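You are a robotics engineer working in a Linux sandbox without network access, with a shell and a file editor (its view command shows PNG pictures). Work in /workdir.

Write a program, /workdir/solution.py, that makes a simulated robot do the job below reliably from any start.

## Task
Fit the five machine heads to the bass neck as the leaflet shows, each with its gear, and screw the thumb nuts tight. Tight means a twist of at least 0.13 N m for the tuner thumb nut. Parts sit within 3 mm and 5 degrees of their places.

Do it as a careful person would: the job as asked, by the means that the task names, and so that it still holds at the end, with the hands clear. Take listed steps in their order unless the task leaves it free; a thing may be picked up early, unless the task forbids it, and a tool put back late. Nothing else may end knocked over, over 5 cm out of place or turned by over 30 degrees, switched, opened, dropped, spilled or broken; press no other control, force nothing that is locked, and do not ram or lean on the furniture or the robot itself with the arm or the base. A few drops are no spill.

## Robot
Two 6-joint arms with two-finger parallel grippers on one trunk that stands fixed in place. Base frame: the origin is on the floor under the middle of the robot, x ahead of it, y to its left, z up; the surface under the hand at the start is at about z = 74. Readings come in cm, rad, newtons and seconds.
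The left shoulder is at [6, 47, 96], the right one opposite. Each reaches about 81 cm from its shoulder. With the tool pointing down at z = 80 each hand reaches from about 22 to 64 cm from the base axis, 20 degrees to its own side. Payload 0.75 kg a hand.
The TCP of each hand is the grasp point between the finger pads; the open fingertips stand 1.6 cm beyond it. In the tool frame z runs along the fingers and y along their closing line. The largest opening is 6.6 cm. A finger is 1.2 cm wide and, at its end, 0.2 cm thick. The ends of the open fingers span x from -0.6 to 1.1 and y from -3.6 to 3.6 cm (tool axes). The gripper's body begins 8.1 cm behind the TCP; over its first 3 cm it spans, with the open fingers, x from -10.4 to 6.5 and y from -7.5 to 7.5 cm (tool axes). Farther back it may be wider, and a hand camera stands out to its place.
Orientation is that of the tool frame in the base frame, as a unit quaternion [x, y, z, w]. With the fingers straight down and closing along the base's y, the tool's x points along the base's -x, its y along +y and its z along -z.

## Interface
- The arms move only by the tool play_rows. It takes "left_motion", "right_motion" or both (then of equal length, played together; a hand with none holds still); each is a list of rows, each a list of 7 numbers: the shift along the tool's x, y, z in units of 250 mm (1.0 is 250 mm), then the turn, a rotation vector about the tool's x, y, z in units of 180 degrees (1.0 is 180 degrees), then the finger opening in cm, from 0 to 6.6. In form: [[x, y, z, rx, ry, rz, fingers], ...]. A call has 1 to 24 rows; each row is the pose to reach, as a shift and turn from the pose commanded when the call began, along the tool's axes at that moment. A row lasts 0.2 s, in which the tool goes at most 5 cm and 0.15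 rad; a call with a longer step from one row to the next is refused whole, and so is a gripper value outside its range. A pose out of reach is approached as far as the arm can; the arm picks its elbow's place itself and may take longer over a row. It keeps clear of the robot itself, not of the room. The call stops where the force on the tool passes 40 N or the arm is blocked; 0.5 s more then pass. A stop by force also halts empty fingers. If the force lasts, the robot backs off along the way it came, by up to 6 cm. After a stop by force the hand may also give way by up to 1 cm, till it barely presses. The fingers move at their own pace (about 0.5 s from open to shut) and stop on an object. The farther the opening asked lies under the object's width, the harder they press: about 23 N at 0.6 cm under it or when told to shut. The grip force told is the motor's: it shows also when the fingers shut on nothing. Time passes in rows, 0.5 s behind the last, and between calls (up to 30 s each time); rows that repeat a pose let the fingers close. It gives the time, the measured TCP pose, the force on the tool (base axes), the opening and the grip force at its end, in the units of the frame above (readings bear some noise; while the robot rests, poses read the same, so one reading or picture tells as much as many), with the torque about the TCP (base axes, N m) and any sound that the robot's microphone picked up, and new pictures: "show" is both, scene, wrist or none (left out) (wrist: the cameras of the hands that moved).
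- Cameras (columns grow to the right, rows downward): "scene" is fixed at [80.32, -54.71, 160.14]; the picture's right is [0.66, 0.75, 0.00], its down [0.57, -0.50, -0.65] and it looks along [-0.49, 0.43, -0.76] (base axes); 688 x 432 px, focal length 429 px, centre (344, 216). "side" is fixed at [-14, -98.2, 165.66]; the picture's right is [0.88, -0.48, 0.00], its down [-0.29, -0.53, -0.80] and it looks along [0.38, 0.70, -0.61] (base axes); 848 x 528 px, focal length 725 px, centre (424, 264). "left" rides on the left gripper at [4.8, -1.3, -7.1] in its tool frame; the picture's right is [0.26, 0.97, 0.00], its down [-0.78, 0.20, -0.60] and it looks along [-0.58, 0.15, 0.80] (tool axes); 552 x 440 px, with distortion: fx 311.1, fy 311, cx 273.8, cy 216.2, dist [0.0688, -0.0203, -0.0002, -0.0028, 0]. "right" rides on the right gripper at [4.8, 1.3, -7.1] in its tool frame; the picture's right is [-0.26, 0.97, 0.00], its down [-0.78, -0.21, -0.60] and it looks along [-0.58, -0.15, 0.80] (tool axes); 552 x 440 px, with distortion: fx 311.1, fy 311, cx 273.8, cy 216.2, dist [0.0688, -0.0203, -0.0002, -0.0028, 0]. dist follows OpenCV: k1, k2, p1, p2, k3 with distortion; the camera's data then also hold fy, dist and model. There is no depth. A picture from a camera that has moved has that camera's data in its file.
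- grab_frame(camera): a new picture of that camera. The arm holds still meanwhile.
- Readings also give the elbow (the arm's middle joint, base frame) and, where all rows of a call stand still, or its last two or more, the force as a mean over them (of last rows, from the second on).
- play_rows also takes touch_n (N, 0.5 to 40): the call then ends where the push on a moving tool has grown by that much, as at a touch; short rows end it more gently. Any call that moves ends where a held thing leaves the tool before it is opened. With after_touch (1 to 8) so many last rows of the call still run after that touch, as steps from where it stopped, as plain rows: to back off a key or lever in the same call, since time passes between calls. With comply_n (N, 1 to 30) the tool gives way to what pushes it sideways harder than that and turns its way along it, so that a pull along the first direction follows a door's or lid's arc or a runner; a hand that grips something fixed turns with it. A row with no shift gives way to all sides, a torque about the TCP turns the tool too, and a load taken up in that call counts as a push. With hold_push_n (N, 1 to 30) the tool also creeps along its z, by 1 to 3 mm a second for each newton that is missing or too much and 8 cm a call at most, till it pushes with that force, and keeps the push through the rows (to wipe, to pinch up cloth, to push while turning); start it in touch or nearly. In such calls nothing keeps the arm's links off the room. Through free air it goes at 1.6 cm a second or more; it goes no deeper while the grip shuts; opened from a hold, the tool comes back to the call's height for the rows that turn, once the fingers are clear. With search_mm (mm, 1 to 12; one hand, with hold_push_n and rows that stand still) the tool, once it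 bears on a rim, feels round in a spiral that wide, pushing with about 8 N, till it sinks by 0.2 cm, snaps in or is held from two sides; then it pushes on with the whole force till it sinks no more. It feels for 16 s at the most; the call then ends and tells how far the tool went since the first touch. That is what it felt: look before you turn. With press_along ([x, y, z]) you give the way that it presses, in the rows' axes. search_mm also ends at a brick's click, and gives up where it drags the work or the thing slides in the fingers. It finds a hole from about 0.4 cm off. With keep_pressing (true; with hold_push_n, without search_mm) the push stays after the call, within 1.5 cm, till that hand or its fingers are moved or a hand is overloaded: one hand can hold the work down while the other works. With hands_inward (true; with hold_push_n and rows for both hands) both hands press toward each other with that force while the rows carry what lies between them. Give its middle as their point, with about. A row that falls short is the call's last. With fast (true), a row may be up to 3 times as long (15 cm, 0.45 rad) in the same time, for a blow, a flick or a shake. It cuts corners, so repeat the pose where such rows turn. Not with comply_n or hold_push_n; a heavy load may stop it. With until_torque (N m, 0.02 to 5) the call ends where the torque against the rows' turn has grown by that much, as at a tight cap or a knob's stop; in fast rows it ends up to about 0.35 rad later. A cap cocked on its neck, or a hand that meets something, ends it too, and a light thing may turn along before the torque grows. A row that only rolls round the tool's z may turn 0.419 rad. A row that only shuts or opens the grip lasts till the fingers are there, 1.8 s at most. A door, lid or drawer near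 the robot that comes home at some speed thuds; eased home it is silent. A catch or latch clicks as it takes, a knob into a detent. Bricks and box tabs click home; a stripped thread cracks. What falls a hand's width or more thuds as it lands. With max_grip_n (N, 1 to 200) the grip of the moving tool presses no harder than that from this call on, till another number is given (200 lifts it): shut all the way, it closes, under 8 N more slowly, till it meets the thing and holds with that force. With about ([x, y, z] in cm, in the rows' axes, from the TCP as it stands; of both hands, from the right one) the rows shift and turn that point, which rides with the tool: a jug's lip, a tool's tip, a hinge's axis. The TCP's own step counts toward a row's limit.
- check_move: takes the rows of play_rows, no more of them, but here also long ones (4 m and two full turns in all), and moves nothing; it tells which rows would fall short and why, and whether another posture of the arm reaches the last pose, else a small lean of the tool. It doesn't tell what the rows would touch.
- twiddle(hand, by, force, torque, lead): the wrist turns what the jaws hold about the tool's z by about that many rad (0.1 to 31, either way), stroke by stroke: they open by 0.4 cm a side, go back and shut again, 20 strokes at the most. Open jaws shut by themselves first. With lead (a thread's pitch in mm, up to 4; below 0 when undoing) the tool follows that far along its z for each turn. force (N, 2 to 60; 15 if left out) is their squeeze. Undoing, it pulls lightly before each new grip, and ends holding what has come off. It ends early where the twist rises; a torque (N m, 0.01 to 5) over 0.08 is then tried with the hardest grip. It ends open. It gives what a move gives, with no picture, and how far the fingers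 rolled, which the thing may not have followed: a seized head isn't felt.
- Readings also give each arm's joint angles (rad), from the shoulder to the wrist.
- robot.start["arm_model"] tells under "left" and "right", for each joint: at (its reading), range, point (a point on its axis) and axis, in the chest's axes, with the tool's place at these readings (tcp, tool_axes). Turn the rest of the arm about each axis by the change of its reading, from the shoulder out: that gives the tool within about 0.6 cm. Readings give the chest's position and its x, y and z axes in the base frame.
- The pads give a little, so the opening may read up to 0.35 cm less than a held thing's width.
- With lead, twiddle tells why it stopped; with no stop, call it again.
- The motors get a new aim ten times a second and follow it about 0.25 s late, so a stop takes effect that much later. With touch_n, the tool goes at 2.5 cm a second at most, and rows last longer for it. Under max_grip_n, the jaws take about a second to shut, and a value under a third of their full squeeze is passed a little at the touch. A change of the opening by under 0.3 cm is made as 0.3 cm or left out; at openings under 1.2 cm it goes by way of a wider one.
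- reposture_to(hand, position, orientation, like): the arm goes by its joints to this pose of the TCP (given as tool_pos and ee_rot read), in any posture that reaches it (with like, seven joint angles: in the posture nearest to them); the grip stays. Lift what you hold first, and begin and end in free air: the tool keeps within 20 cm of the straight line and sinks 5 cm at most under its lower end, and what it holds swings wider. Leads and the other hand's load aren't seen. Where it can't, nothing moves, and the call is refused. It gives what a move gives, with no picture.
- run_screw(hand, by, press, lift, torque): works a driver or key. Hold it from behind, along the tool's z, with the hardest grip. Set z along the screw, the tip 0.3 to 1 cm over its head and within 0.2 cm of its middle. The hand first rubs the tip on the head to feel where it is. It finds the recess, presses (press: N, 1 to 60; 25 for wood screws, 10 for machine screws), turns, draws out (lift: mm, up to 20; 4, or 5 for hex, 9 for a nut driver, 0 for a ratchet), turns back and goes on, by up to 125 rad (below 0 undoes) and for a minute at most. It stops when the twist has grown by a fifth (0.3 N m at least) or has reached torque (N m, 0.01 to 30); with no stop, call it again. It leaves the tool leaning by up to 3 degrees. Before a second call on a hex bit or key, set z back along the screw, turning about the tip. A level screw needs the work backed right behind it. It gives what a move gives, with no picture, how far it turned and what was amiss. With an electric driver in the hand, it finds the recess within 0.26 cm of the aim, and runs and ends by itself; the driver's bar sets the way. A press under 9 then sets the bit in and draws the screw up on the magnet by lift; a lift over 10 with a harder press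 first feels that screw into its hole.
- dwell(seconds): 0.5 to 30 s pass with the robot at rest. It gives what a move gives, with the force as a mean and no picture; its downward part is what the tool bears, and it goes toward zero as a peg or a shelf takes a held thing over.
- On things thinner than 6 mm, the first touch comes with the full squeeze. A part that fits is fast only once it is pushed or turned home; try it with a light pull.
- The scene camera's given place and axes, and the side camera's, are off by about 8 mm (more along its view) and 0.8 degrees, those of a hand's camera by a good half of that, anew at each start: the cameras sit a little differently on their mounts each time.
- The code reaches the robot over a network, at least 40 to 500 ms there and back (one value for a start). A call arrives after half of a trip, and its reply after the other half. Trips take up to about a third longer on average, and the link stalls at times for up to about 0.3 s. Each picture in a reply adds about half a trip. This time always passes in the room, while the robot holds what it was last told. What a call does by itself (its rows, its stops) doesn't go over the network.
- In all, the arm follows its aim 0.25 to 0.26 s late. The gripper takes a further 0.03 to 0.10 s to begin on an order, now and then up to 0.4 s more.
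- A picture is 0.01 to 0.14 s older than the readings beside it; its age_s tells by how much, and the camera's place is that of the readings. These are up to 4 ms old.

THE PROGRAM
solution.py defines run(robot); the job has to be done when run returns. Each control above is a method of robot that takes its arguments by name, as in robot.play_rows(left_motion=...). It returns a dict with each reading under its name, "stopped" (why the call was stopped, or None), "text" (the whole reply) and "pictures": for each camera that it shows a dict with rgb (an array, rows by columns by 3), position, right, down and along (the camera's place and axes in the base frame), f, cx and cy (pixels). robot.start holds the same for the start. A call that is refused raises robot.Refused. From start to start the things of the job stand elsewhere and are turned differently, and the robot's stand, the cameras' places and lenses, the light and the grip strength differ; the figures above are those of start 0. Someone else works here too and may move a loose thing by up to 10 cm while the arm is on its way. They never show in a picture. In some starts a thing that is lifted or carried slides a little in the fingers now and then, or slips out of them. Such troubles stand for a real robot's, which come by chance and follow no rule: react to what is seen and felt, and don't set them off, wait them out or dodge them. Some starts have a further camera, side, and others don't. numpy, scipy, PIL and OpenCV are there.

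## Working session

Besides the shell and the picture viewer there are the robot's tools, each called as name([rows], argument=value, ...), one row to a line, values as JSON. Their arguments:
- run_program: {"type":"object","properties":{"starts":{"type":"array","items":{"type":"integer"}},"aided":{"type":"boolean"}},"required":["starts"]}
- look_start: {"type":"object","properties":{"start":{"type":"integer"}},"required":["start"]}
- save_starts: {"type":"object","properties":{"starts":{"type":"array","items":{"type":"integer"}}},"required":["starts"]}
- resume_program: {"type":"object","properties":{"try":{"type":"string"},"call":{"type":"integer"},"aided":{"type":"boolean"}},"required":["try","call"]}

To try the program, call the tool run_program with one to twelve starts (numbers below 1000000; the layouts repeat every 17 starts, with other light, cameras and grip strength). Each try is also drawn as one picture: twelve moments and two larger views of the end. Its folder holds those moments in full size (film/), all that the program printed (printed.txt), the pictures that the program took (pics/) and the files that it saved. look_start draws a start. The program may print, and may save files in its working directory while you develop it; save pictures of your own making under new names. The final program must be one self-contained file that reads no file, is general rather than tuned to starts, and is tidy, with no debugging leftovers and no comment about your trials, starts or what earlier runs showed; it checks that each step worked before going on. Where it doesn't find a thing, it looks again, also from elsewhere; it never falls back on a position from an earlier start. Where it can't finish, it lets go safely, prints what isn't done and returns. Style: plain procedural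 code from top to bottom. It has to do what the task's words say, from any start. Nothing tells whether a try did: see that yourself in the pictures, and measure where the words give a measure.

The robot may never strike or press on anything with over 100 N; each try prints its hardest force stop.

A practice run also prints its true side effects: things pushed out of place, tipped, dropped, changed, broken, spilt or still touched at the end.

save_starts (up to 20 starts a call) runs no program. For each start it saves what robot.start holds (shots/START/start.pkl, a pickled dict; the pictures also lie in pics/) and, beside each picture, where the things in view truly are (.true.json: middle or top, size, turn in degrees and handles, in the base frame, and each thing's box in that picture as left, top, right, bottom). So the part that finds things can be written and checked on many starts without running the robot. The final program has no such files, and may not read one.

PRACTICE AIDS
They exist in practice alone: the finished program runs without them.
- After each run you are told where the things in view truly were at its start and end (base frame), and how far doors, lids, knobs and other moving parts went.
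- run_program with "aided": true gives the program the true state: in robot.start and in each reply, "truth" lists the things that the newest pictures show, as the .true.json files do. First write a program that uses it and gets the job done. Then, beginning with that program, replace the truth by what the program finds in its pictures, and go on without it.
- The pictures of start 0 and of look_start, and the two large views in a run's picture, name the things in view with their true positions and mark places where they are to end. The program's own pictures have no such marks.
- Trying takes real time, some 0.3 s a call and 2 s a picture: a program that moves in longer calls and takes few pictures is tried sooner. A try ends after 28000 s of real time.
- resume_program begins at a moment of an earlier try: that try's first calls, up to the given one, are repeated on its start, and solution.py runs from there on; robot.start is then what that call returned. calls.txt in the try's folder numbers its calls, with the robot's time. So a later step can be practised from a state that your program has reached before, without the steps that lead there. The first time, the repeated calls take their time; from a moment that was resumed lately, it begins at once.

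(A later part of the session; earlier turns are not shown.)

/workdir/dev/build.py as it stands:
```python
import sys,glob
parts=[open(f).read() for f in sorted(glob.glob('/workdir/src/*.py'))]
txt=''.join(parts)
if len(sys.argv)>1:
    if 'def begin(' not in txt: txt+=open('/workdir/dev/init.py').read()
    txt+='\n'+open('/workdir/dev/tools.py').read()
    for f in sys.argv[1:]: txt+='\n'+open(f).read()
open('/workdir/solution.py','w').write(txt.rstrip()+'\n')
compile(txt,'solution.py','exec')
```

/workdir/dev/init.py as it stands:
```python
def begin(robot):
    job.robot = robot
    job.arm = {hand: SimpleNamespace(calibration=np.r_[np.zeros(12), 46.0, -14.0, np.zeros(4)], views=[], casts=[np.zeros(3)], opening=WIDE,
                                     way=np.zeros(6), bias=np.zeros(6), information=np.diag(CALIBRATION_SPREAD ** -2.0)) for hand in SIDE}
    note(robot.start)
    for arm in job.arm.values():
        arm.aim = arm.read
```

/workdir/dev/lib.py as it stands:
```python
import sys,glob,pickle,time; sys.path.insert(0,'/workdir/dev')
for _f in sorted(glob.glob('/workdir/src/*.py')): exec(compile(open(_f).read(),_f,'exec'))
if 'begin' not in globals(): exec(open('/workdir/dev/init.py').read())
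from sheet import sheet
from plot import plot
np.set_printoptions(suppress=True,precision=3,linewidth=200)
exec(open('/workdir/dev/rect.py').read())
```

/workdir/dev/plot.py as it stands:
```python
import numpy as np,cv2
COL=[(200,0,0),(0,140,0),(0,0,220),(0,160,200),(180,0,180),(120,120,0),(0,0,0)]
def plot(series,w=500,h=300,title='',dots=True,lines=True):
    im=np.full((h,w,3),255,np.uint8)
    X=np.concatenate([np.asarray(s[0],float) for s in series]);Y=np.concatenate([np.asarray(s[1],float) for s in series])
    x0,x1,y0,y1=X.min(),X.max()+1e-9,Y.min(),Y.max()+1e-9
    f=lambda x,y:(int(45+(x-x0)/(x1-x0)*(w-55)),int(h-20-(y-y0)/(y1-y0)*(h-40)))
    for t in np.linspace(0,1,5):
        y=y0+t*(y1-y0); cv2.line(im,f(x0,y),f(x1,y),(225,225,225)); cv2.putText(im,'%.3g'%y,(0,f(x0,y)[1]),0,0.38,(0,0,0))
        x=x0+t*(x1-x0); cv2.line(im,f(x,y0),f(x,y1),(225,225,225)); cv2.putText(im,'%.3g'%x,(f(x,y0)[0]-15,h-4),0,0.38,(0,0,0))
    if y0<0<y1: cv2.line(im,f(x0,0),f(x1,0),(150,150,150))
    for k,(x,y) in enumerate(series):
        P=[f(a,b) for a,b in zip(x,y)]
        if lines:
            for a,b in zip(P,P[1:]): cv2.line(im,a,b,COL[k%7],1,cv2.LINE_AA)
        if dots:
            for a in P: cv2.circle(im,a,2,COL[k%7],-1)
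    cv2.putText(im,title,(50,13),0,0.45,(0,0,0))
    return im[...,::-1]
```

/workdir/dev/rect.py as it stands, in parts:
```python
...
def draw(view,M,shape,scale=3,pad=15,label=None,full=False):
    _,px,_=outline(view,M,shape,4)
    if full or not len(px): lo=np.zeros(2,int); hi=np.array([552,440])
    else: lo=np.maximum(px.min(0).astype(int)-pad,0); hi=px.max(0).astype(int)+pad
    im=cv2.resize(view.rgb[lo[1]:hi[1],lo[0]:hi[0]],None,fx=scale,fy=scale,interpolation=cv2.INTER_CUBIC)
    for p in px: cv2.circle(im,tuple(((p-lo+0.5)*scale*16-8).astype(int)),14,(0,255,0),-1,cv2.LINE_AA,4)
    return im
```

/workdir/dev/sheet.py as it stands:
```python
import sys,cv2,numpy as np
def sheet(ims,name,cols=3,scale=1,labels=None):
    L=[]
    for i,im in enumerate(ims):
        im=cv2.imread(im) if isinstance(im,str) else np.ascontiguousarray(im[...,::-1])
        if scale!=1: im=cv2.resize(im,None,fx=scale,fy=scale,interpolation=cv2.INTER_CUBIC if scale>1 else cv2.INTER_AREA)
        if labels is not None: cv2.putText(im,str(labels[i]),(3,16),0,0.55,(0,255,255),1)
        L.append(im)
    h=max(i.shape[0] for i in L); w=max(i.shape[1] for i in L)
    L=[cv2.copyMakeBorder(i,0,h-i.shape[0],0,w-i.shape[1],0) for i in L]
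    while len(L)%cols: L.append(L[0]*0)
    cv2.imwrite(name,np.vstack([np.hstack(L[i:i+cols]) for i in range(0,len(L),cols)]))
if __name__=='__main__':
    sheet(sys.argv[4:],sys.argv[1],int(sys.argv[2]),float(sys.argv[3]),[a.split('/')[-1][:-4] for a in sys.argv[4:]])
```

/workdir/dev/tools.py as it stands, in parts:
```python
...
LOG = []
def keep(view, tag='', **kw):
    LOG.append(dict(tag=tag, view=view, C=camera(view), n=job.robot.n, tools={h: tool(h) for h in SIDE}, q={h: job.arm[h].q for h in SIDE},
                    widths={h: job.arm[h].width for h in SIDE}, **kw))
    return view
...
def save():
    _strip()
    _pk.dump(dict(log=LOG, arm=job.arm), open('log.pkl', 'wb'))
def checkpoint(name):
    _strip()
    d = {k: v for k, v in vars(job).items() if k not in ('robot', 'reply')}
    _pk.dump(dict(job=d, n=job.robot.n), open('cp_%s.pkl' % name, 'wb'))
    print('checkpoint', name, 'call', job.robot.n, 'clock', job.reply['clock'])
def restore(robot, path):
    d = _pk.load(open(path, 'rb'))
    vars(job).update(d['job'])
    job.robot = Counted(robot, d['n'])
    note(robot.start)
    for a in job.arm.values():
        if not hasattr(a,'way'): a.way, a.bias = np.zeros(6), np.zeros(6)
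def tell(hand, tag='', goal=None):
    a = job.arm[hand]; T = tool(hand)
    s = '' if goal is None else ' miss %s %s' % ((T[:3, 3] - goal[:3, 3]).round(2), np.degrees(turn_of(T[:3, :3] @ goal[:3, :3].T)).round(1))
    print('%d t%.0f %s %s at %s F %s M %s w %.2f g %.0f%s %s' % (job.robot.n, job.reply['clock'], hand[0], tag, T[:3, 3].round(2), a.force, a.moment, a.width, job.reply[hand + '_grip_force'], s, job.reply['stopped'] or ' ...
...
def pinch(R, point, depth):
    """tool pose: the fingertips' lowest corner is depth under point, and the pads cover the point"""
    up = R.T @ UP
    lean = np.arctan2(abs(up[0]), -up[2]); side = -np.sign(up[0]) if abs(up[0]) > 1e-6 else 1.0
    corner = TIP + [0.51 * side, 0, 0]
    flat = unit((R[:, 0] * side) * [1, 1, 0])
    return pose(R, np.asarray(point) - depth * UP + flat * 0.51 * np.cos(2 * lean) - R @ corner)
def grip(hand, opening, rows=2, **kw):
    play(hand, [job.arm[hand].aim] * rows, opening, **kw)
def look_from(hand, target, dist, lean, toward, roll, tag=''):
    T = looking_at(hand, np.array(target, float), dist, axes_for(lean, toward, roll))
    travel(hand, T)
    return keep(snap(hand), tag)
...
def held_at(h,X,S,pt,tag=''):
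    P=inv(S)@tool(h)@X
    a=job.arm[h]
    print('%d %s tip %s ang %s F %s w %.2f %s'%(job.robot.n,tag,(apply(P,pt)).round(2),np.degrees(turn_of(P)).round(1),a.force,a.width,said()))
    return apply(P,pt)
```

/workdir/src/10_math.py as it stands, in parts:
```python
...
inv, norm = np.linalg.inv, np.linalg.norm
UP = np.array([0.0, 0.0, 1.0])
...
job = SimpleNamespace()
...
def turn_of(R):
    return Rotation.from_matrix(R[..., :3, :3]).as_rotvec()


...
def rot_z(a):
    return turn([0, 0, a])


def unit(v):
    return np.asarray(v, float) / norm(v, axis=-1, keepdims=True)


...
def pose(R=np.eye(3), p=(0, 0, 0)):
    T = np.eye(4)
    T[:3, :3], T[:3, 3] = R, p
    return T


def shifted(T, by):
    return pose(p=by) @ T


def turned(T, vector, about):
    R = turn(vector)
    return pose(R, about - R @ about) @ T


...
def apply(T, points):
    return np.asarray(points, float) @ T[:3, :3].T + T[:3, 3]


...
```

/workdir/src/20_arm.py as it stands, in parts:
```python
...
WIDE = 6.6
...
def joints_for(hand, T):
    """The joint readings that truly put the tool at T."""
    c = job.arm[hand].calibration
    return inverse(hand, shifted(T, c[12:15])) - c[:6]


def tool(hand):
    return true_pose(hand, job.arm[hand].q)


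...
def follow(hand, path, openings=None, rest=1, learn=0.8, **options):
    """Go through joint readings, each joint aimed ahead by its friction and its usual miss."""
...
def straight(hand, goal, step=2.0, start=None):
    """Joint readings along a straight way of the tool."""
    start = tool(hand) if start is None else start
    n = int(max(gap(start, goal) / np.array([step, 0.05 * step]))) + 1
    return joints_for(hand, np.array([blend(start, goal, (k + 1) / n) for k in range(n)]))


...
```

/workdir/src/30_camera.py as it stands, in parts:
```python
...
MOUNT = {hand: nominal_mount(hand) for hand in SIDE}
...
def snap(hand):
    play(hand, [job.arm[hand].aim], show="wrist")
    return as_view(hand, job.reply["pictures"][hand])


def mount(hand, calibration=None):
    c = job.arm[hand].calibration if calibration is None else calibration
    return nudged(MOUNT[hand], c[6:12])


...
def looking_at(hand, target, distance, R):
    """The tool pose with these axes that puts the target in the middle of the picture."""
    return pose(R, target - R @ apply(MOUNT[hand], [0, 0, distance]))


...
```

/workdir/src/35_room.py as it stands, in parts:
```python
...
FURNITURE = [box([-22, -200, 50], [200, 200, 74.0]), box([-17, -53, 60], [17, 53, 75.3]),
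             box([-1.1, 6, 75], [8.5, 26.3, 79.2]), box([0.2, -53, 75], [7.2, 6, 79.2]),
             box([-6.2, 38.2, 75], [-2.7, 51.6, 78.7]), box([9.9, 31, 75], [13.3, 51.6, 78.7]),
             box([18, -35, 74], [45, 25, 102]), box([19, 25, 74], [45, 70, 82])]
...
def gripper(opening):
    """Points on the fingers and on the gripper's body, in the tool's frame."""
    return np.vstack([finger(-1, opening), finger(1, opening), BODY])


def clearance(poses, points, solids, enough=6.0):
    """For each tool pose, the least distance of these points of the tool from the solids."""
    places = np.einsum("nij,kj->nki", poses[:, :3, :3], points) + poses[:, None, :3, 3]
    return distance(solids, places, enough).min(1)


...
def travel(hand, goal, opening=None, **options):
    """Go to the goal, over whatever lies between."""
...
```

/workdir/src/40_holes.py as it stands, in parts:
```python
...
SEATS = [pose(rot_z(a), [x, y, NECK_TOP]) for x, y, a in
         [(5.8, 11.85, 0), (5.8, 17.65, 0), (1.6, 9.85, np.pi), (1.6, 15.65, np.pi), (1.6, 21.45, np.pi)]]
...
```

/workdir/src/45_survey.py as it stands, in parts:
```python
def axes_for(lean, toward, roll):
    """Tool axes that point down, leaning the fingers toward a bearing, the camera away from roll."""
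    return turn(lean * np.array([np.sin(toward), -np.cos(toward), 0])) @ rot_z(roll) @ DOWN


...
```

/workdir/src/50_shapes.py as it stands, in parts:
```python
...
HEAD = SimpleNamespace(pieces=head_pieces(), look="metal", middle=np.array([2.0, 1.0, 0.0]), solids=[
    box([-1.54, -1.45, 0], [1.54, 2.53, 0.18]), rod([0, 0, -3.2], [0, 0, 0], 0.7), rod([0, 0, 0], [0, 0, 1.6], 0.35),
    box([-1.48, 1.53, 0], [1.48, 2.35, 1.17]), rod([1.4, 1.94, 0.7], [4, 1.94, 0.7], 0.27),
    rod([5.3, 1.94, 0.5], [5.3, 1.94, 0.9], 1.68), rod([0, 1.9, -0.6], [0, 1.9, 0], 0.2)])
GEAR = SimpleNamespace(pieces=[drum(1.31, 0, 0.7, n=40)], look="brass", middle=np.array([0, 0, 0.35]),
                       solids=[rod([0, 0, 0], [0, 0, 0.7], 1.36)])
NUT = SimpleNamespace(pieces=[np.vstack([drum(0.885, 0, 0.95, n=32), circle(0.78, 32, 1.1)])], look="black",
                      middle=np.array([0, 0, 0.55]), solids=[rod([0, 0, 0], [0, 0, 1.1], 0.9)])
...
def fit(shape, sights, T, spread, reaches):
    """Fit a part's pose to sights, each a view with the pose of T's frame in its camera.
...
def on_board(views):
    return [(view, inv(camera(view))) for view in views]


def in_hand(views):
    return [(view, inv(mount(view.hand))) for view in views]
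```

resume_program(try="016_start9", call=114)

```text
start 9: the program ran to its end; ended at 223 s after 14 calls; force stops 2, the hardest at 50 N; side effects: machine head is still touched; picture: runs/017_start9/film.png
truly, at the start (base frame, cm): machine head middle [62.2, 44.7, 75.2], turned 29.0 degrees; tuner gear middle [41.9, -16.0, 76.4], turned -90.0 degrees; machine head middle [57.4, 28.2, 77.9], turned -90.0 degrees; tuner gear middle [41.9, -21.6, 76.4], turned -90.0 degrees; machine head middle [57.4, 21.0, 77.9], turned -90.0 degrees; tuner gear middle [41.9, -27.2, 76.4], turned -90.0 degrees; machine head middle [44.0, 46.0, 75.2], turned 58.0 degrees; tuner gear middle [41.9, -32.8, 76.4], turned -90.0 degrees; machine head middle [40.8, 21.9, 76.5], turned -149.0 degrees; tuner gear middle [41.9, -38.4, 76.4], turned -90.0 degrees; tuner thumb nut middle [59.9, -5.3, 75.8], turned -117.0 degrees; tuner thumb nut middle [43.1, -10.2, 75.8], turned -81.0 degrees; tuner thumb nut middle [41.3, -2.0, 75.8], turned 147.0 degrees; tuner thumb nut middle [56.3, -27.4, 75.8], turned -75.0 degrees; tuner thumb nut middle [37.8, -45.0, 75.8], turned 66.0 degrees; neck work board middle [48.1, -12.5, 76.3], turned -90.0 degrees
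truly, at the end (base frame, cm): machine head middle [62.2, 44.7, 75.2], turned 29.0 degrees; tuner gear middle [41.9, -16.0, 76.4], turned -90.0 degrees; machine head middle [57.4, 28.2, 77.9], turned -90.0 degrees; tuner gear middle [41.9, -21.6, 76.4], turned -90.0 degrees; machine head middle [47.4, 7.5, 78.4], turned -89.0 degrees; tuner gear middle [41.9, -27.2, 76.4], turned -90.0 degrees; machine head middle [44.0, 46.0, 75.2], turned 58.0 degrees; tuner gear middle [41.9, -32.8, 76.4], turned -90.0 degrees; machine head middle [40.8, 21.8, 76.5], turned -149.0 degrees; tuner gear middle [41.9, -38.4, 76.4], turned -90.0 degrees; tuner thumb nut middle [59.9, -5.3, 75.8], turned -117.0 degrees; tuner thumb nut middle [43.1, -10.2, 75.8], turned -81.0 degrees; tuner thumb nut middle [41.3, -2.0, 75.8], turned 147.0 degrees; tuner thumb nut middle [56.3, -27.4, 75.8], turned -75.0 degrees; tuner thumb nut middle [37.8, -45.0, 75.8], turned 66.0 degrees; neck work board middle [48.1, -12.5, 76.3], turned -90.0 degrees
115 z -1.0 tip [-0.04 -0.01 -3.2 ] ang [-0.1  0.1  0.1] F [-1.5  1.4 16.1] w 2.44 
116 z -2.0 tip [-0.08  0.01 -3.21] ang [-0.1  0.2  0.2] F [-9.3  6.9 22.9] w 2.44 
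117 z -3.0 tip [-0.16  0.02 -3.23] ang [-0.   0.6  0.6] F [-10.9   9.9  32.2] w 2.44 
118 z -4.0 tip [-0.15 -0.02 -3.18] ang [-0.3  0.7  0.6] F [-11.2  10.3   0.3] w 2.44 stops so far: 1, the hardest at 50 N | stopped in row 14 (left hand): the force on the tool passed its limit at 50 N (the readings are from after the stop); the commanded pose is now the measured one
119 z -5.0 tip [-0.17  0.01 -3.18] ang [-0.1  0.8  0.8] F [-9.3  9.6 -0.3] w 2.44 stops so far: 2, the hardest at 50 N | stopped in row 12 (left hand): the force on the tool passed its limit at 42 N (the readings are from after the stop); the commanded pose is now the measured one
in hand [ 0.005 -0.035 -0.041] [-0.927 -0.135 -0.474] 0.7478828183209417 282
121 z -2.0 tip [-0.23  0.07 -3.21] ang [0.2 0.8 0.4] F [-9.1  7.4 25. ] w 2.44 stops so far: 2, the hardest at 50 N
122 z 0.0 tip [-0.18  0.04 -3.18] ang [0.2 0.4 0.2] F [-11.1  11.3   6.1] w 2.44 stops so far: 2, the hardest at 50 N
123 z 0.5 tip [-0.12  0.01 -3.18] ang [0.2 0.4 0.2] F [ 7.6 -6.4 -3.4] w 2.44 stops so far: 2, the hardest at 50 N
124 z 1.0 tip [ 0.   -0.07 -3.12] ang [-0.2 -0.   0.2] F [ 6.1 -4.7 -6.9] w 2.44 stops so far: 2, the hardest at 50 N
in hand [-0.017 -0.046 -0.043] [-1.159  2.022 -0.192] 0.7620041232542814 280
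126 z 0.5 tip [ 0.02  0.02 -3.05] ang [-0.1  0.1  0.2] F [ 5.1 -3.8 -3.7] w 2.44 stops so far: 2, the hardest at 50 N
127 z 0.0 tip [-0.05  0.05 -3.13] ang [0.3 0.1 0.4] F [-7.6  8.7  7. ] w 2.44 stops so far: 2, the hardest at 50 N
128 z -0.3 tip [-0.1   0.06 -3.17] ang [0.3 0.1 0.3] F [ 1.4  0.6 10.7] w 2.44 stops so far: 2, the hardest at 50 N
```

```bash
cd /workdir && cat >> dev/tools.py <<'E'
def lower(h,G,steps=(2,1,0.5,0.2,0),opening=None):
    for dz in steps:
        follow(h,straight(h,shifted(G,dz*UP),0.25),opening,learn=0.6)
def infit(h,shape,X,spread,tag='held'):
    v=keep(snap(h),tag,held=X,shape=shape.look)
    Y,share,n=fit(shape,in_hand([v]),X,spread,[10,6,4,3,2]); D=inv(X)@Y; print('in hand',D[:3,3].round(2),np.degrees(turn_of(D)).round(1),round(share,2),n)
    LOG[-1]['held']=Y
    return Y
E
cat > exp/e7.py <<'E'
def run(robot):
    restore(robot,'/workdir/runs/016_start9/cp_seated.pkl')
    h='right'; arm=job.arm[h]; S=SEATS[4]
    try:
        # left arm watches from the side
        R=Rotation.align_vectors([unit([0.55,-0.75,-0.4]),[0,0,-1]],[MOUNT['left'][:3,2],-MOUNT['left'][:3,1]],[10,1])[0].as_matrix()
        T=looking_at('left',S[:3,3]+[0,0,1],19,axes_for(0.95,-0.75,2.4)); print(joints_for('left',T),T[:3,3],(T@MOUNT['left'])[:3,2:],clearance(T[None],gripper(WIDE),FURNITURE))
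        travel('left',T)
        vs=[look_from(h,[-6.2,-3.5,76.5],13,0.3,0.9,roll,'gear') for roll in (0.2,1.8)]
        P,share,n=fit(GEAR,on_board(vs),pose(p=[-6.2,-3.5,76.1]),[.3,.3,.1,.01,.01,.001],[8,5,3,2]); print(P[:3,3],share,n)
        R=axes_for(0.66,1.05,1.05+np.pi)
        G=pinch(R,apply(P,GEAR.middle),0.2); print(joints_for(h,G))
        travel(h,shifted(G,3*UP),3.8); lower(h,G); tell(h,'at gear',G); keep(snap(h),'open',H=P,shape='brass')
        grip(h,0,4); tell(h,'grip',G); X=inv(tool(h))@P
        follow(h,straight(h,shifted(G,3*UP),0.3))
        X=infit(h,GEAR,X,[.2,.2,.2,.05,.05,.001])
        at=lambda z: shifted(pose(p=S[:3,3]),z*UP)@inv(X)
        print(joints_for(h,at(0.2)))
        travel(h,at(4))
        for z in (3,2.4,2.0,1.8,1.6,1.4,1.2,1.0,0.8,0.6,0.4,0.2,0.0):
            follow(h,straight(h,at(z),0.2),learn=0.6 if z>1.7 else 0.2); held_at(h,X,pose(p=S[:3,3]),[0,0,0],'z %.1f'%z)
            if z in (2.0,0.0):
                keep(snap(h),'ins',held=X,shape='brass'); keep(snap('left'),'watch',H=tool(h)@X,shape='brass')
        grip(h,3.3); held_at(h,X,pose(p=S[:3,3]),[0,0,0],'open')
        follow(h,straight(h,shifted(tool(h),4*UP),0.5)); keep(snap('left'),'watch',H=pose(p=S[:3,3]+0.17*UP),shape='brass')
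        # nut
        N=pose(p=[-6.8,10.5,75.3])
        vs=[look_from(h,N[:3,3],13,0.45,1.0,roll,'nut') for roll in (0.3,1.8)]
        N,share,n=fit(NUT,on_board(vs),N,[.5,.5,.1,.01,.01,.001],[15,10,8,5,3,2]); print(N[:3,3],share,n)
        R=axes_for(0.66,0.9,0.9+np.pi)
        G=pinch(R,apply(N,NUT.middle),0.25); print(joints_for(h,G))
        travel(h,shifted(G,3*UP),3.0); lower(h,G); tell(h,'at nut',G); keep(snap(h),'open',H=N,shape='black')
        grip(h,0,4); tell(h,'grip',G); X=inv(tool(h))@N
        follow(h,straight(h,shifted(G,3*UP),0.3))
        job.held=infit(h,NUT,X,[.2,.1,.2,.05,.05,.001])
        checkpoint('nut')
    finally:
        save()
E
cat > dev/show.py <<'E'
exec(open('/workdir/dev/lib.py').read())
run=sys.argv[1]; tags=sys.argv[2].split(','); cols=int(sys.argv[3]); sc=float(sys.argv[4]); pad=int(sys.argv[5]) if len(sys.argv)>5 else 0
d=pickle.load(open(glob.glob('runs/%s*/log.pkl'%run)[0],'rb')); L=d['log']; job.arm=d['arm']
SH={'metal':HEAD,'brass':GEAR,'black':NUT}; ims=[];lab=[]
for e in L:
    if tags!=['all'] and e['tag'] not in tags and str(e['n']) not in tags: continue
    v=e['view']; sh=SH[e.get('shape','metal')]
    if 'H' in e or 'held' in e:
        M=inv(e['C'])@e['H'] if 'H' in e else inv(mount(v.hand))@e['held']
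        ims.append(draw(v,M,sh,sc,pad,full=not pad))
    else: ims.append(cv2.resize(v.rgb,None,fx=sc if not pad else 0.6,fy=sc if not pad else 0.6))
    lab.append('%d %s'%(e['n'],e['tag']))
sheet(ims,'v/a.png',cols,labels=lab)
E
python3 dev/build.py exp/e7.py; rm v/a.png
```

```text
(no output)
```

resume_program(try="016_start9", call=121)

```text
start 9: the program ran to its end; ended at 316 s after 53 calls; force stops 0; side effects: head nut is still touched; picture: runs/018_start9/film.png
truly, at the start (base frame, cm): machine head middle [62.2, 44.7, 75.2], turned 29.0 degrees; tuner gear middle [41.9, -16.0, 76.4], turned -90.0 degrees; machine head middle [57.4, 28.2, 77.9], turned -90.0 degrees; tuner gear middle [41.9, -21.6, 76.4], turned -90.0 degrees; machine head middle [57.4, 21.0, 77.9], turned -90.0 degrees; tuner gear middle [41.9, -27.2, 76.4], turned -90.0 degrees; machine head middle [44.0, 46.0, 75.2], turned 58.0 degrees; tuner gear middle [41.9, -32.8, 76.4], turned -90.0 degrees; machine head middle [40.8, 21.9, 76.5], turned -149.0 degrees; tuner gear middle [41.9, -38.4, 76.4], turned -90.0 degrees; tuner thumb nut middle [59.9, -5.3, 75.8], turned -117.0 degrees; tuner thumb nut middle [43.1, -10.2, 75.8], turned -81.0 degrees; tuner thumb nut middle [41.3, -2.0, 75.8], turned 147.0 degrees; tuner thumb nut middle [56.3, -27.4, 75.8], turned -75.0 degrees; tuner thumb nut middle [37.8, -45.0, 75.8], turned 66.0 degrees; neck work board middle [48.1, -12.5, 76.3], turned -90.0 degrees
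truly, at the end (base frame, cm): machine head middle [62.2, 44.7, 75.2], turned 29.0 degrees; tuner gear middle [49.9, 8.8, 79.7], turned -97.0 degrees; machine head middle [57.4, 28.3, 77.9], turned -90.0 degrees; tuner gear middle [42.0, -21.7, 76.4], turned -88.0 degrees; machine head middle [47.3, 7.6, 78.4], turned -88.0 degrees; tuner gear middle [41.9, -27.2, 76.4], turned -90.0 degrees; machine head middle [44.0, 46.0, 75.2], turned 58.0 degrees; tuner gear middle [41.9, -32.8, 76.4], turned -90.0 degrees; machine head middle [40.8, 21.9, 76.5], turned -149.0 degrees; tuner gear middle [41.9, -38.4, 76.4], turned -90.0 degrees; tuner thumb nut middle [59.9, -5.3, 75.8], turned -117.0 degrees; tuner thumb nut middle [43.1, -10.2, 75.8], turned -81.0 degrees; tuner thumb nut middle [41.6, -1.9, 77.6], turned 148.0 degrees; tuner thumb nut middle [56.3, -27.4, 75.8], turned -75.0 degrees; tuner thumb nut middle [37.8, -45.0, 75.8], turned 66.0 degrees; neck work board middle [48.1, -12.5, 76.3], turned -90.0 degrees
[0.654 0.385 1.913 2.508 0.145 0.614] [ 0.462 24.772 89.965] [[ 0.125 -0.783]
 [-0.332 27.763]
 [-0.935 97.961]] [6.]
[-6.532 -3.275 76.05 ] 0.7893551386307517 177
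[0.604 0.514 2.094 1.745 0.279 0.953]
134 t247 r at gear at [-7.22 -4.16 77.46] F [-2.2 -2.4  4.1] M [-0.13  0.03 -0.05] w 3.81 g 0 miss [-0.17  0.02 -0.1 ] [0.1 0.1 0.2] 
136 t249 r grip at [-7.14 -4.3  77.46] F [-4.7 -4.9  2.3] M [-0.06 -0.09 -0.04] w 2.41 g 33 miss [-0.09 -0.12 -0.1 ] [-0.2 -0.1  0.5] 
in hand [0.03 0.05 0.26] [-2.2 -0.   0. ] 0.55 69
[0.876 1.079 0.785 0.182 0.651 2.802]
140 z 3.0 tip [0.09 0.01 2.9 ] ang [ 0.2 -0.2 -0.2] F [15.9 19.1 -3.6] w 2.41 
141 z 2.4 tip [0.09 0.06 2.67] ang [ 0.5 -0.  -0.1] F [-5.2 -5.7  2.7] w 2.41 
142 z 2.0 tip [ 0.04 -0.16  1.89] ang [-0.4  0.  -0.2] F [-2.5 -5.   2. ] w 2.41 
145 z 1.8 tip [-0.08 -0.04  1.64] ang [-0.1  0.3  0.1] F [-7.2 -8.6  2.9] w 2.41 
146 z 1.6 tip [ 0.03 -0.09  1.54] ang [-0.4 -0.1  0.1] F [-6.8 -9.2  2.8] w 2.41 
147 z 1.4 tip [ 0.04 -0.08  1.34] ang [-0.4 -0.  -0. ] F [-4.3 -5.7  2.9] w 2.41 
148 z 1.2 tip [ 0.03 -0.09  1.07] ang [-0.6 -0.   0.1] F [ -9.8 -11.3   2. ] w 2.41 
149 z 1.0 tip [0.03 0.11 1.23] ang [ 0.  -0.2  0.2] F [12.1 14.2 -4.2] w 2.41 
150 z 0.8 tip [0.07 0.13 1.06] ang [ 0.3 -0.2  0.1] F [-0.2 -0.1  3. ] w 2.41 
151 z 0.6 tip [0.12 0.16 1.06] ang [ 0.6 -0.3 -0.1] F [0.9 1.  5.1] w 2.41 
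152 z 0.4 tip [0.17 0.16 1.05] ang [ 0.7 -0.2 -0.2] F [-11.  -12.1   7.9] w 2.41 
153 z 0.2 tip [0.2  0.19 1.02] ang [ 0.6 -0.6 -0. ] F [-3.6 -6.5  9.5] w 2.41 
154 z 0.0 tip [0.21 0.19 1.03] ang [ 0.8 -0.3  0.1] F [ -9.4 -11.2  10.6] w 2.41 
157 open tip [-0.2   0.53  0.89] ang [ 0.7 -0.6  0.5] F [-10.4 -12.1   9.8] w 3.28 
[-7.055 10.789 75.187] 0.8642137441319139 134
[ 0.923  0.708  1.704 -0.087  0.073 -3.109]
170 t310 r at nut at [-7.6   9.92 76.86] F [-7.2 -8.3  4.4] M [-0.04  0.14 -0.14] w 3.00 g 0 miss [ 0.09 -0.07  0.02] [-0.4 -0.5  0.2] 
172 t313 r grip at [-7.56 10.   76.88] F [-7.5 -4.7  2.1] M [ 0.21  0.21 -0.41] w 1.68 g 33 miss [0.13 0.   0.04] [-0.  -0.1 -0.3] 
in hand [ 0.08 -0.03  0.19] [ 1.3 -0.7  0. ] 1.0 28
checkpoint nut call 174 clock 315.7
```

```bash
cd /workdir && python3 dev/show.py 018 open,held,ins,watch 3 1
```

```text
(no output)
```

View /workdir/v/a.png

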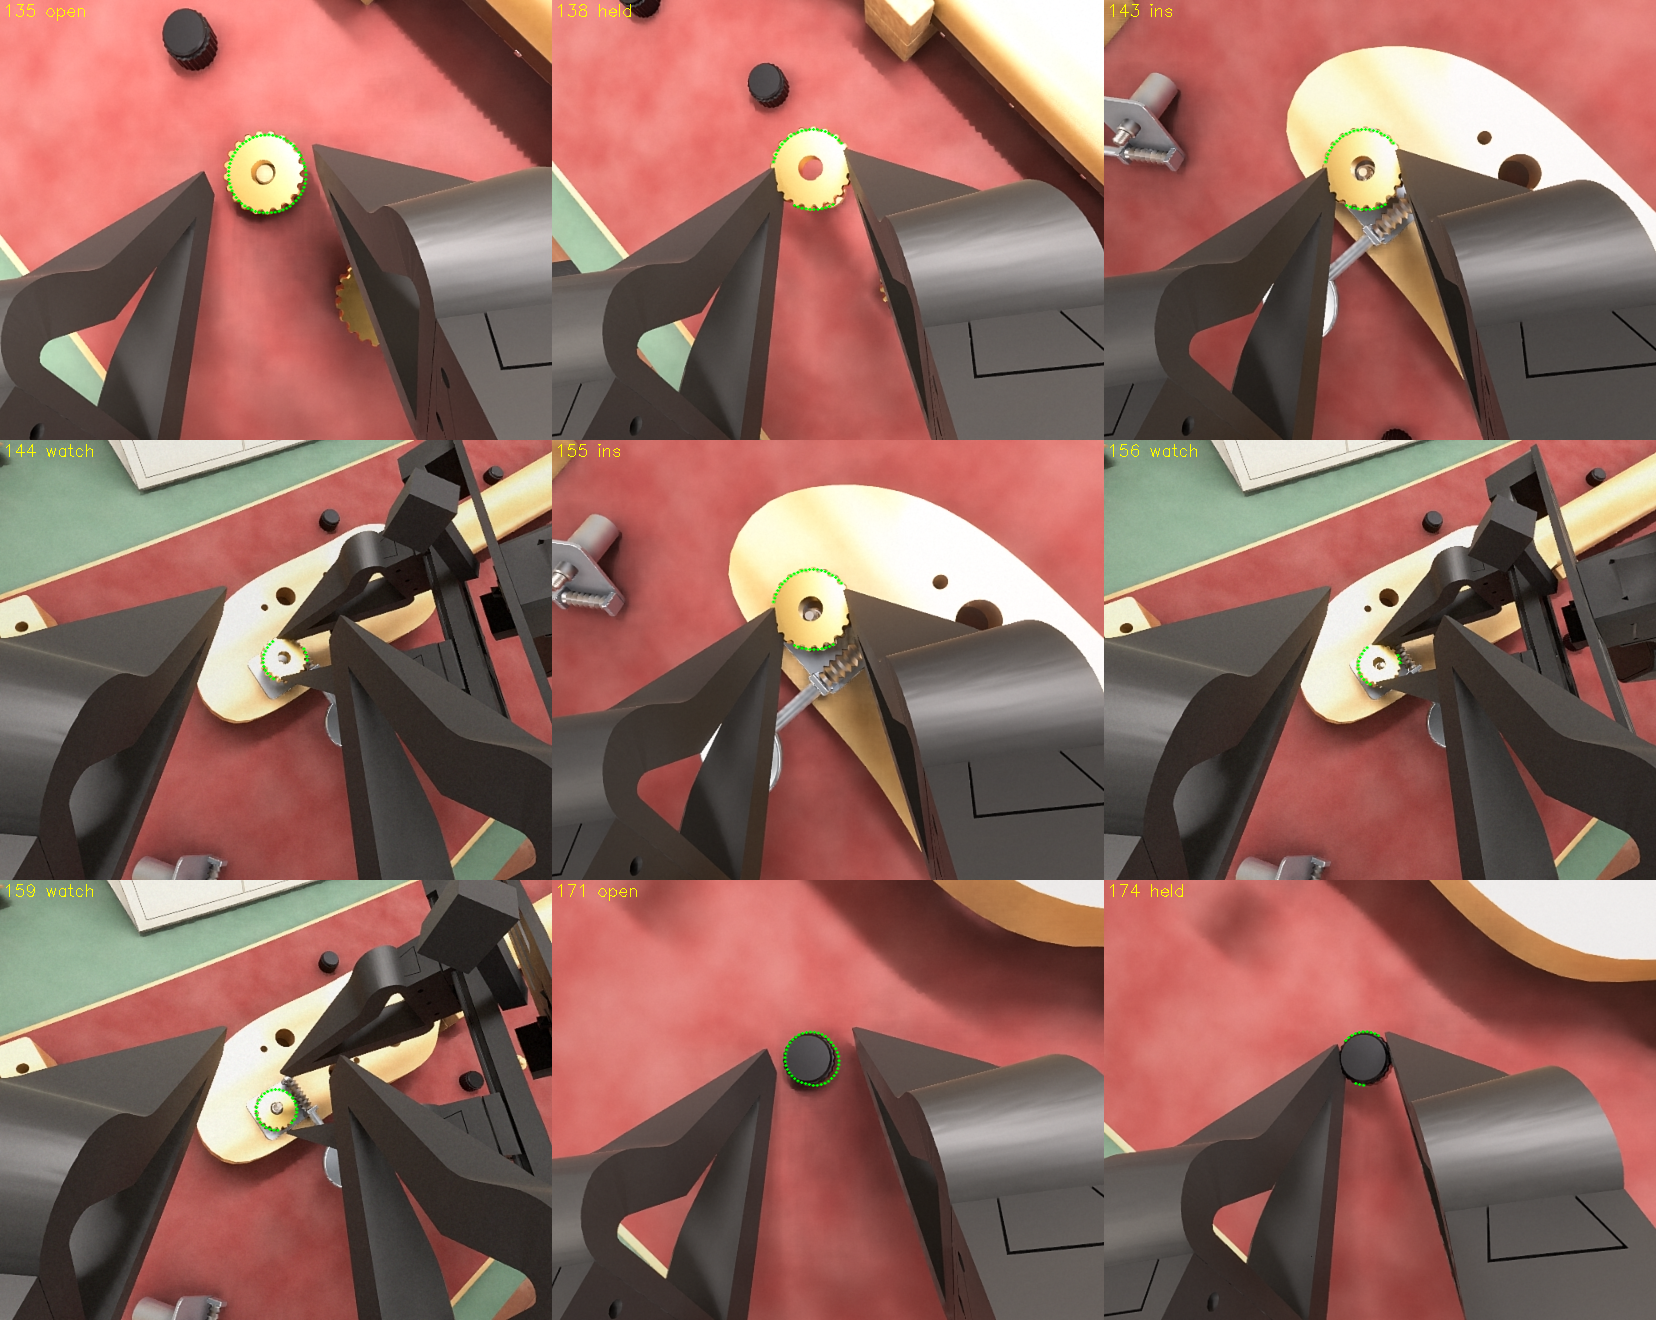

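```bash
cd /workdir && cat > exp/e8.py <<'E'
def arc(h,T,angle,about,dz=0,step=0.1):
    n=int(abs(angle)/step)+1
    return joints_for(h,np.array([shifted(turned(T,UP*angle*(k+1)/n,about),dz*UP*(k+1)/n) for k in range(n)]))
def run(robot):
    restore(robot,'/workdir/runs/018_start9/cp_nut.pkl')
    h='right'; arm=job.arm[h]; S=SEATS[4]; c=S[:3,3]; S0=pose(p=c)
    try:
        T=looking_at('left',c+[0,0,1.5],15,axes_for(0.62,-0.9,-0.9)); print(joints_for('left',T),T[:3,3],(T@MOUNT['left'])[:3,2:],clearance(T[None],gripper(WIDE),FURNITURE))
        travel('left',T)
        X=job.held
        at=lambda z,a=0: shifted(pose(rot_z(a),c),z*UP)@inv(X)
        print([joints_for(h,at(1.5,a)) for a in (-0.5,0,0.5)])
        travel(h,at(4,0.4))
        for z in (3,2.5,2.2,2.0,1.8,1.6,1.4,1.2,1.0,0.8):
            follow(h,straight(h,at(z,0.4),0.2),learn=0.6 if z>1.7 else 0.0); held_at(h,X,S0,[0,0,0],'z %.1f'%z)
            if z in (2.0,0.8):
                keep(snap('left'),'watch',H=tool(h)@X,shape='black')
        checkpoint('on')
        z=apply(tool(h)@X,[0,0,0])[2]-c[2]
        for k in range(10):
            for a in (0.0,-0.4):
                follow(h,arc(h,at(z-0.4,a+0.4),-0.4,c),learn=0); held_at(h,X,S0,[0,0,0],'turn M %s'%arm.moment)
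            z=apply(tool(h)@X,[0,0,0])[2]-c[2]
            follow(h,[arm.q],learn=0)
            grip(h,2.6); held_at(h,X,S0,[0,0,0],'open')
            if k in (0,1,4,9): keep(snap('left'),'watch',H=shifted(S0,z*UP),shape='black')
            follow(h,arc(h,at(z,-0.4),0.8,c),learn=0.5); 
            grip(h,0); held_at(h,X,S0,[0,0,0],'shut')
    finally:
        save()
E
python3 dev/build.py exp/e8.py; rm v/a.png
```

```text
(no output)
```

resume_program(try="018_start9", call=174)

```text
start 9: the program ran to its end; ended at 475 s after 83 calls; force stops 0; side effects: none; picture: runs/019_start9/film.png
truly, at the start (base frame, cm): machine head middle [62.2, 44.7, 75.2], turned 29.0 degrees; tuner gear middle [41.9, -16.0, 76.4], turned -90.0 degrees; machine head middle [57.4, 28.2, 77.9], turned -90.0 degrees; tuner gear middle [41.9, -21.6, 76.4], turned -90.0 degrees; machine head middle [57.4, 21.0, 77.9], turned -90.0 degrees; tuner gear middle [41.9, -27.2, 76.4], turned -90.0 degrees; machine head middle [44.0, 46.0, 75.2], turned 58.0 degrees; tuner gear middle [41.9, -32.8, 76.4], turned -90.0 degrees; machine head middle [40.8, 21.9, 76.5], turned -149.0 degrees; tuner gear middle [41.9, -38.4, 76.4], turned -90.0 degrees; tuner thumb nut middle [59.9, -5.3, 75.8], turned -117.0 degrees; tuner thumb nut middle [43.1, -10.2, 75.8], turned -81.0 degrees; tuner thumb nut middle [41.3, -2.0, 75.8], turned 147.0 degrees; tuner thumb nut middle [56.3, -27.4, 75.8], turned -75.0 degrees; tuner thumb nut middle [37.8, -45.0, 75.8], turned 66.0 degrees; neck work board middle [48.1, -12.5, 76.3], turned -90.0 degrees
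truly, at the end (base frame, cm): machine head middle [62.2, 44.7, 75.2], turned 29.0 degrees; tuner gear middle [50.0, 9.0, 80.2], turned -75.0 degrees; machine head middle [57.4, 28.3, 77.9], turned -90.0 degrees; tuner gear middle [42.0, -21.7, 76.4], turned -88.0 degrees; machine head middle [47.9, 7.0, 78.8], turned -70.0 degrees; tuner gear middle [41.9, -27.2, 76.4], turned -90.0 degrees; machine head middle [44.0, 46.0, 75.2], turned 58.0 degrees; tuner gear middle [41.9, -32.8, 76.4], turned -90.0 degrees; machine head middle [40.8, 21.9, 76.5], turned -149.0 degrees; tuner gear middle [41.9, -38.4, 76.4], turned -90.0 degrees; tuner thumb nut middle [59.9, -5.3, 75.8], turned -117.0 degrees; tuner thumb nut middle [43.1, -10.2, 75.8], turned -81.0 degrees; tuner thumb nut middle [50.0, 9.1, 81.6], turned -170.0 degrees; tuner thumb nut middle [56.3, -27.4, 75.8], turned -75.0 degrees; tuner thumb nut middle [37.8, -45.0, 75.8], turned 66.0 degrees; neck work board middle [48.1, -12.5, 76.3], turned -90.0 degrees
out of reach, approached as far as the arm can: row 5 (row 5: joint 6 at its end (1 is at the shoulder); short by 0.5 cm and 0.07 rad)
230 open tip [-9.15 -2.58 10.79] ang [29.1 10.5 20.2] F [10.1 10.7 -4.6] w 2.60 
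232 shut tip [ 0.02  0.85 10.45] ang [ 3.6 -2.9 29.9] F [-11.5 -11.5   0.1] w 0.00 
233 turn M [-0.1   0.1   0.12] tip [-2.48  0.25 12.49] ang [14.  -2.1 13.2] F [12.7 13.  -2.2] w 0.00 
234 turn M [-0.1   0.07  0.07] tip [-2.96  1.24 12.23] ang [20.4 -1.6 -3.4] F [12.9 13.1 -3.6] w 0.00 right hand out of reach, approached as far as the arm can: row 5 (row 5: joint 6 at its end (1 is at the shoulder); short by 0.6 cm and 0.07 rad)
236 open tip [-8.91 -3.71 12.96] ang [28.4 12.2 23.2] F [ 9.9  9.6 -2.9] w 2.60 
238 shut tip [ 0.22  0.8  11.61] ang [ 3.8 -2.1 26.4] F [10.4 11.7 -3.2] w 0.00 
239 turn M [-0.07  0.04  0.11] tip [-1.97 -0.1  15.39] ang [14.1 -3.3 11.2] F [13.  14.4 -0.7] w 0.00 
240 turn M [-0.09  0.11  0.09] tip [-2.35  0.46 15.3 ] ang [20.8 -2.9 -2.7] F [12.  13.5 -1.6] w 0.00 right hand out of reach, approached as far as the arm can: row 4 (row 4: joint 6 at its end (1 is at the shoulder); short by 0.4 cm and 0.052 rad)
242 open tip [-8.45 -4.88 15.94] ang [24.9 12.1 29.9] F [-8.6 -7.5 -0.7] w 2.60 
244 shut tip [-0.07  0.53 16.29] ang [ 4.1 -3.7 25.2] F [-3.4 -2.6  0.4] w 0.00 
245 turn M [-0.09  0.03  0.1 ] tip [-1.29  0.36 18.88] ang [14.9 -4.4  7.7] F [14.9 15.7 -0.3] w 0.00 
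246 turn M [ 0.05 -0.1   0.05] tip [-1.41  0.48 18.14] ang [18.9 -4.3 -1.1] F [ 7.7  8.2 -2.5] w 0.00 right hand out of reach, approached as far as the arm can: row 3 (row 3: joint 6 at its end (1 is at the shoulder); short by 0.6 cm and 0.105 rad)
248 open tip [-6.73 -2.79 18.26] ang [18.9  8.8 34.4] F [-4.1 -3.6  1.2] w 2.60 
250 shut tip [-0.46  1.34 22.27] ang [ 9.2 -4.5 16.6] F [-8.5 -8.  -1.2] w 0.00 
251 turn M [-0.12  0.1   0.1 ] tip [ 0.37  0.61 22.71] ang [14.2 -5.9  1.7] F [17.2 18.9  3.6] w 0.00 right hand out of reach, approached as far as the arm can: row 5 (row 5: joint 6 at its end (1 is at the shoulder); short by 0.7 cm and 0.087 rad)
252 turn M [-0.12  0.06  0.06] tip [ 0.44  0.49 22.44] ang [14.5 -6.1  1.2] F [16.9 18.1  2.7] w 0.00 right hand out of reach, approached as far as the arm can: row 1 (row 1: joint 6 at its end (1 is at the shoulder); short by 1.1 cm and 0.07 rad)
254 open tip [-2.3   1.39 24.02] ang [13.4 -1.8 24.7] F [-7.6 -6.3 -1. ] w 2.60 
257 shut tip [ 0.67 -0.71 25.08] ang [13.1 -6.1  1.4] F [ 1.5  1.7 -2.7] w 0.00
```

```bash
cd /workdir && head -24 runs/019_start9/printed.txt | cut -c1-160; python3 dev/show.py 019 watch 3 3 60
```

```text
[ 0.659  0.49   1.849  0.632  0.25  -0.785] [-2.926 25.558 82.524] [[ 0.701 -8.919]
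 [-0.638 31.019]
 [-0.318 85.473]] [1.874]
[array([ 1.024,  1.228,  0.423, -0.473,  0.986, -2.399]), array([ 0.921,  1.062,  0.757, -0.058,  0.682, -3.139]), array([0.817, 1.213, 0.454, 0.371, 0.963, 2.3
182 z 3.0 tip [-0.58  0.54  3.32] ang [ 1.7  0.4 24.7] F [-12.7 -14.4   2.1] w 1.60 
183 z 2.5 tip [-0.27  0.2   2.49] ang [ 0.5  0.6 23.7] F [-16.5 -17.6   1.4] w 1.60 
184 z 2.2 tip [0.12 0.19 2.53] ang [ 0.7 -0.7 22.9] F [18.  18.4 -4.6] w 1.60 
185 z 2.0 tip [-0.1   0.03  1.95] ang [ 0.1  0.2 23. ] F [-13.9 -17.4   2.3] w 1.60 
187 z 1.8 tip [0.08 0.08 1.84] ang [ 0.1 -0.2 23. ] F [1.  0.7 0.7] w 1.60 
188 z 1.6 tip [-0.1  -0.01  1.76] ang [-0.2  0.3 23.2] F [ 9.1 11.4 -3.7] w 1.60 
189 z 1.4 tip [-0.06 -0.03  1.53] ang [-0.2  0.2 23. ] F [-6.9 -7.2  3. ] w 1.60 
190 z 1.2 tip [-0.03  0.02  1.44] ang [ 0.1  0.2 22.9] F [-11.1  -9.5   2.8] w 1.60 
191 z 1.0 tip [0.09 0.08 1.42] ang [ 0.1 -0.2 22.9] F [ 1.  -0.6  3.7] w 1.60 
192 z 0.8 tip [0.1  0.08 1.37] ang [-0.  -0.2 22.8] F [-11.1 -11.6   5.1] w 1.60 
checkpoint on call 193 clock 367.3
194 turn M [ 0.03 -0.05  0.07] tip [0.11 0.2  1.32] ang [0.  0.4 2.7] F [ 9.1 10.6 -3.7] w 1.60 right hand out of reach, approached as far as the arm can: row 5
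195 turn M [ 0.07 -0.04  0.06] tip [0.11 0.2  1.33] ang [0.  0.4 2.7] F [ 9.  11.3 -3.3] w 1.60 right hand out of reach, approached as far as the arm can: row 1
197 open tip [0.03 0.3  2.09] ang [ 0.9  0.4 29. ] F [10.6 10.8 -3.1] w 2.58 
200 shut tip [0.25 0.55 4.61] ang [ 2.3 -0.8 29.8] F [-10.   -9.8   1.6] w 0.00 
201 turn M [-0.12  0.12  0.06] tip [-0.22 -0.11  2.88] ang [ 2.  -1.2  5. ] F [15.5 18.6 -3.9] w 0.00 
202 turn M [ 0.   -0.1   0.09] tip [-0.1  -0.1   2.87] ang [ 2.3 -1.2  2.4] F [1.8 1.5 0.9] w 0.00 right hand out of reach, approached as far as the arm can: ro
204 open tip [-0.67 -0.54  5.03] ang [ 4.5 -1.6 26.9] F [-7.2 -6.1  1.6] w 2.60 
207 shut tip [-0.17 -0.37  3.82] ang [ 1.4 -1.  36.5] F [ 3.4  5.9 -2.8] w 0.00 
208 turn M [-0.07  0.08  0.12] tip [-1.67 -0.78  5.03] ang [ 5.6 -1.8 11.9] F [13.5 13.8 -3.4] w 0.00 
```

View /workdir/v/a.png

```text
read_image /workdir/v/a.png failed: ret.returncode=1, ret.stderr=b'convert: the picture is 4968x2640 pixels; each side may be at most 4096\n'
```

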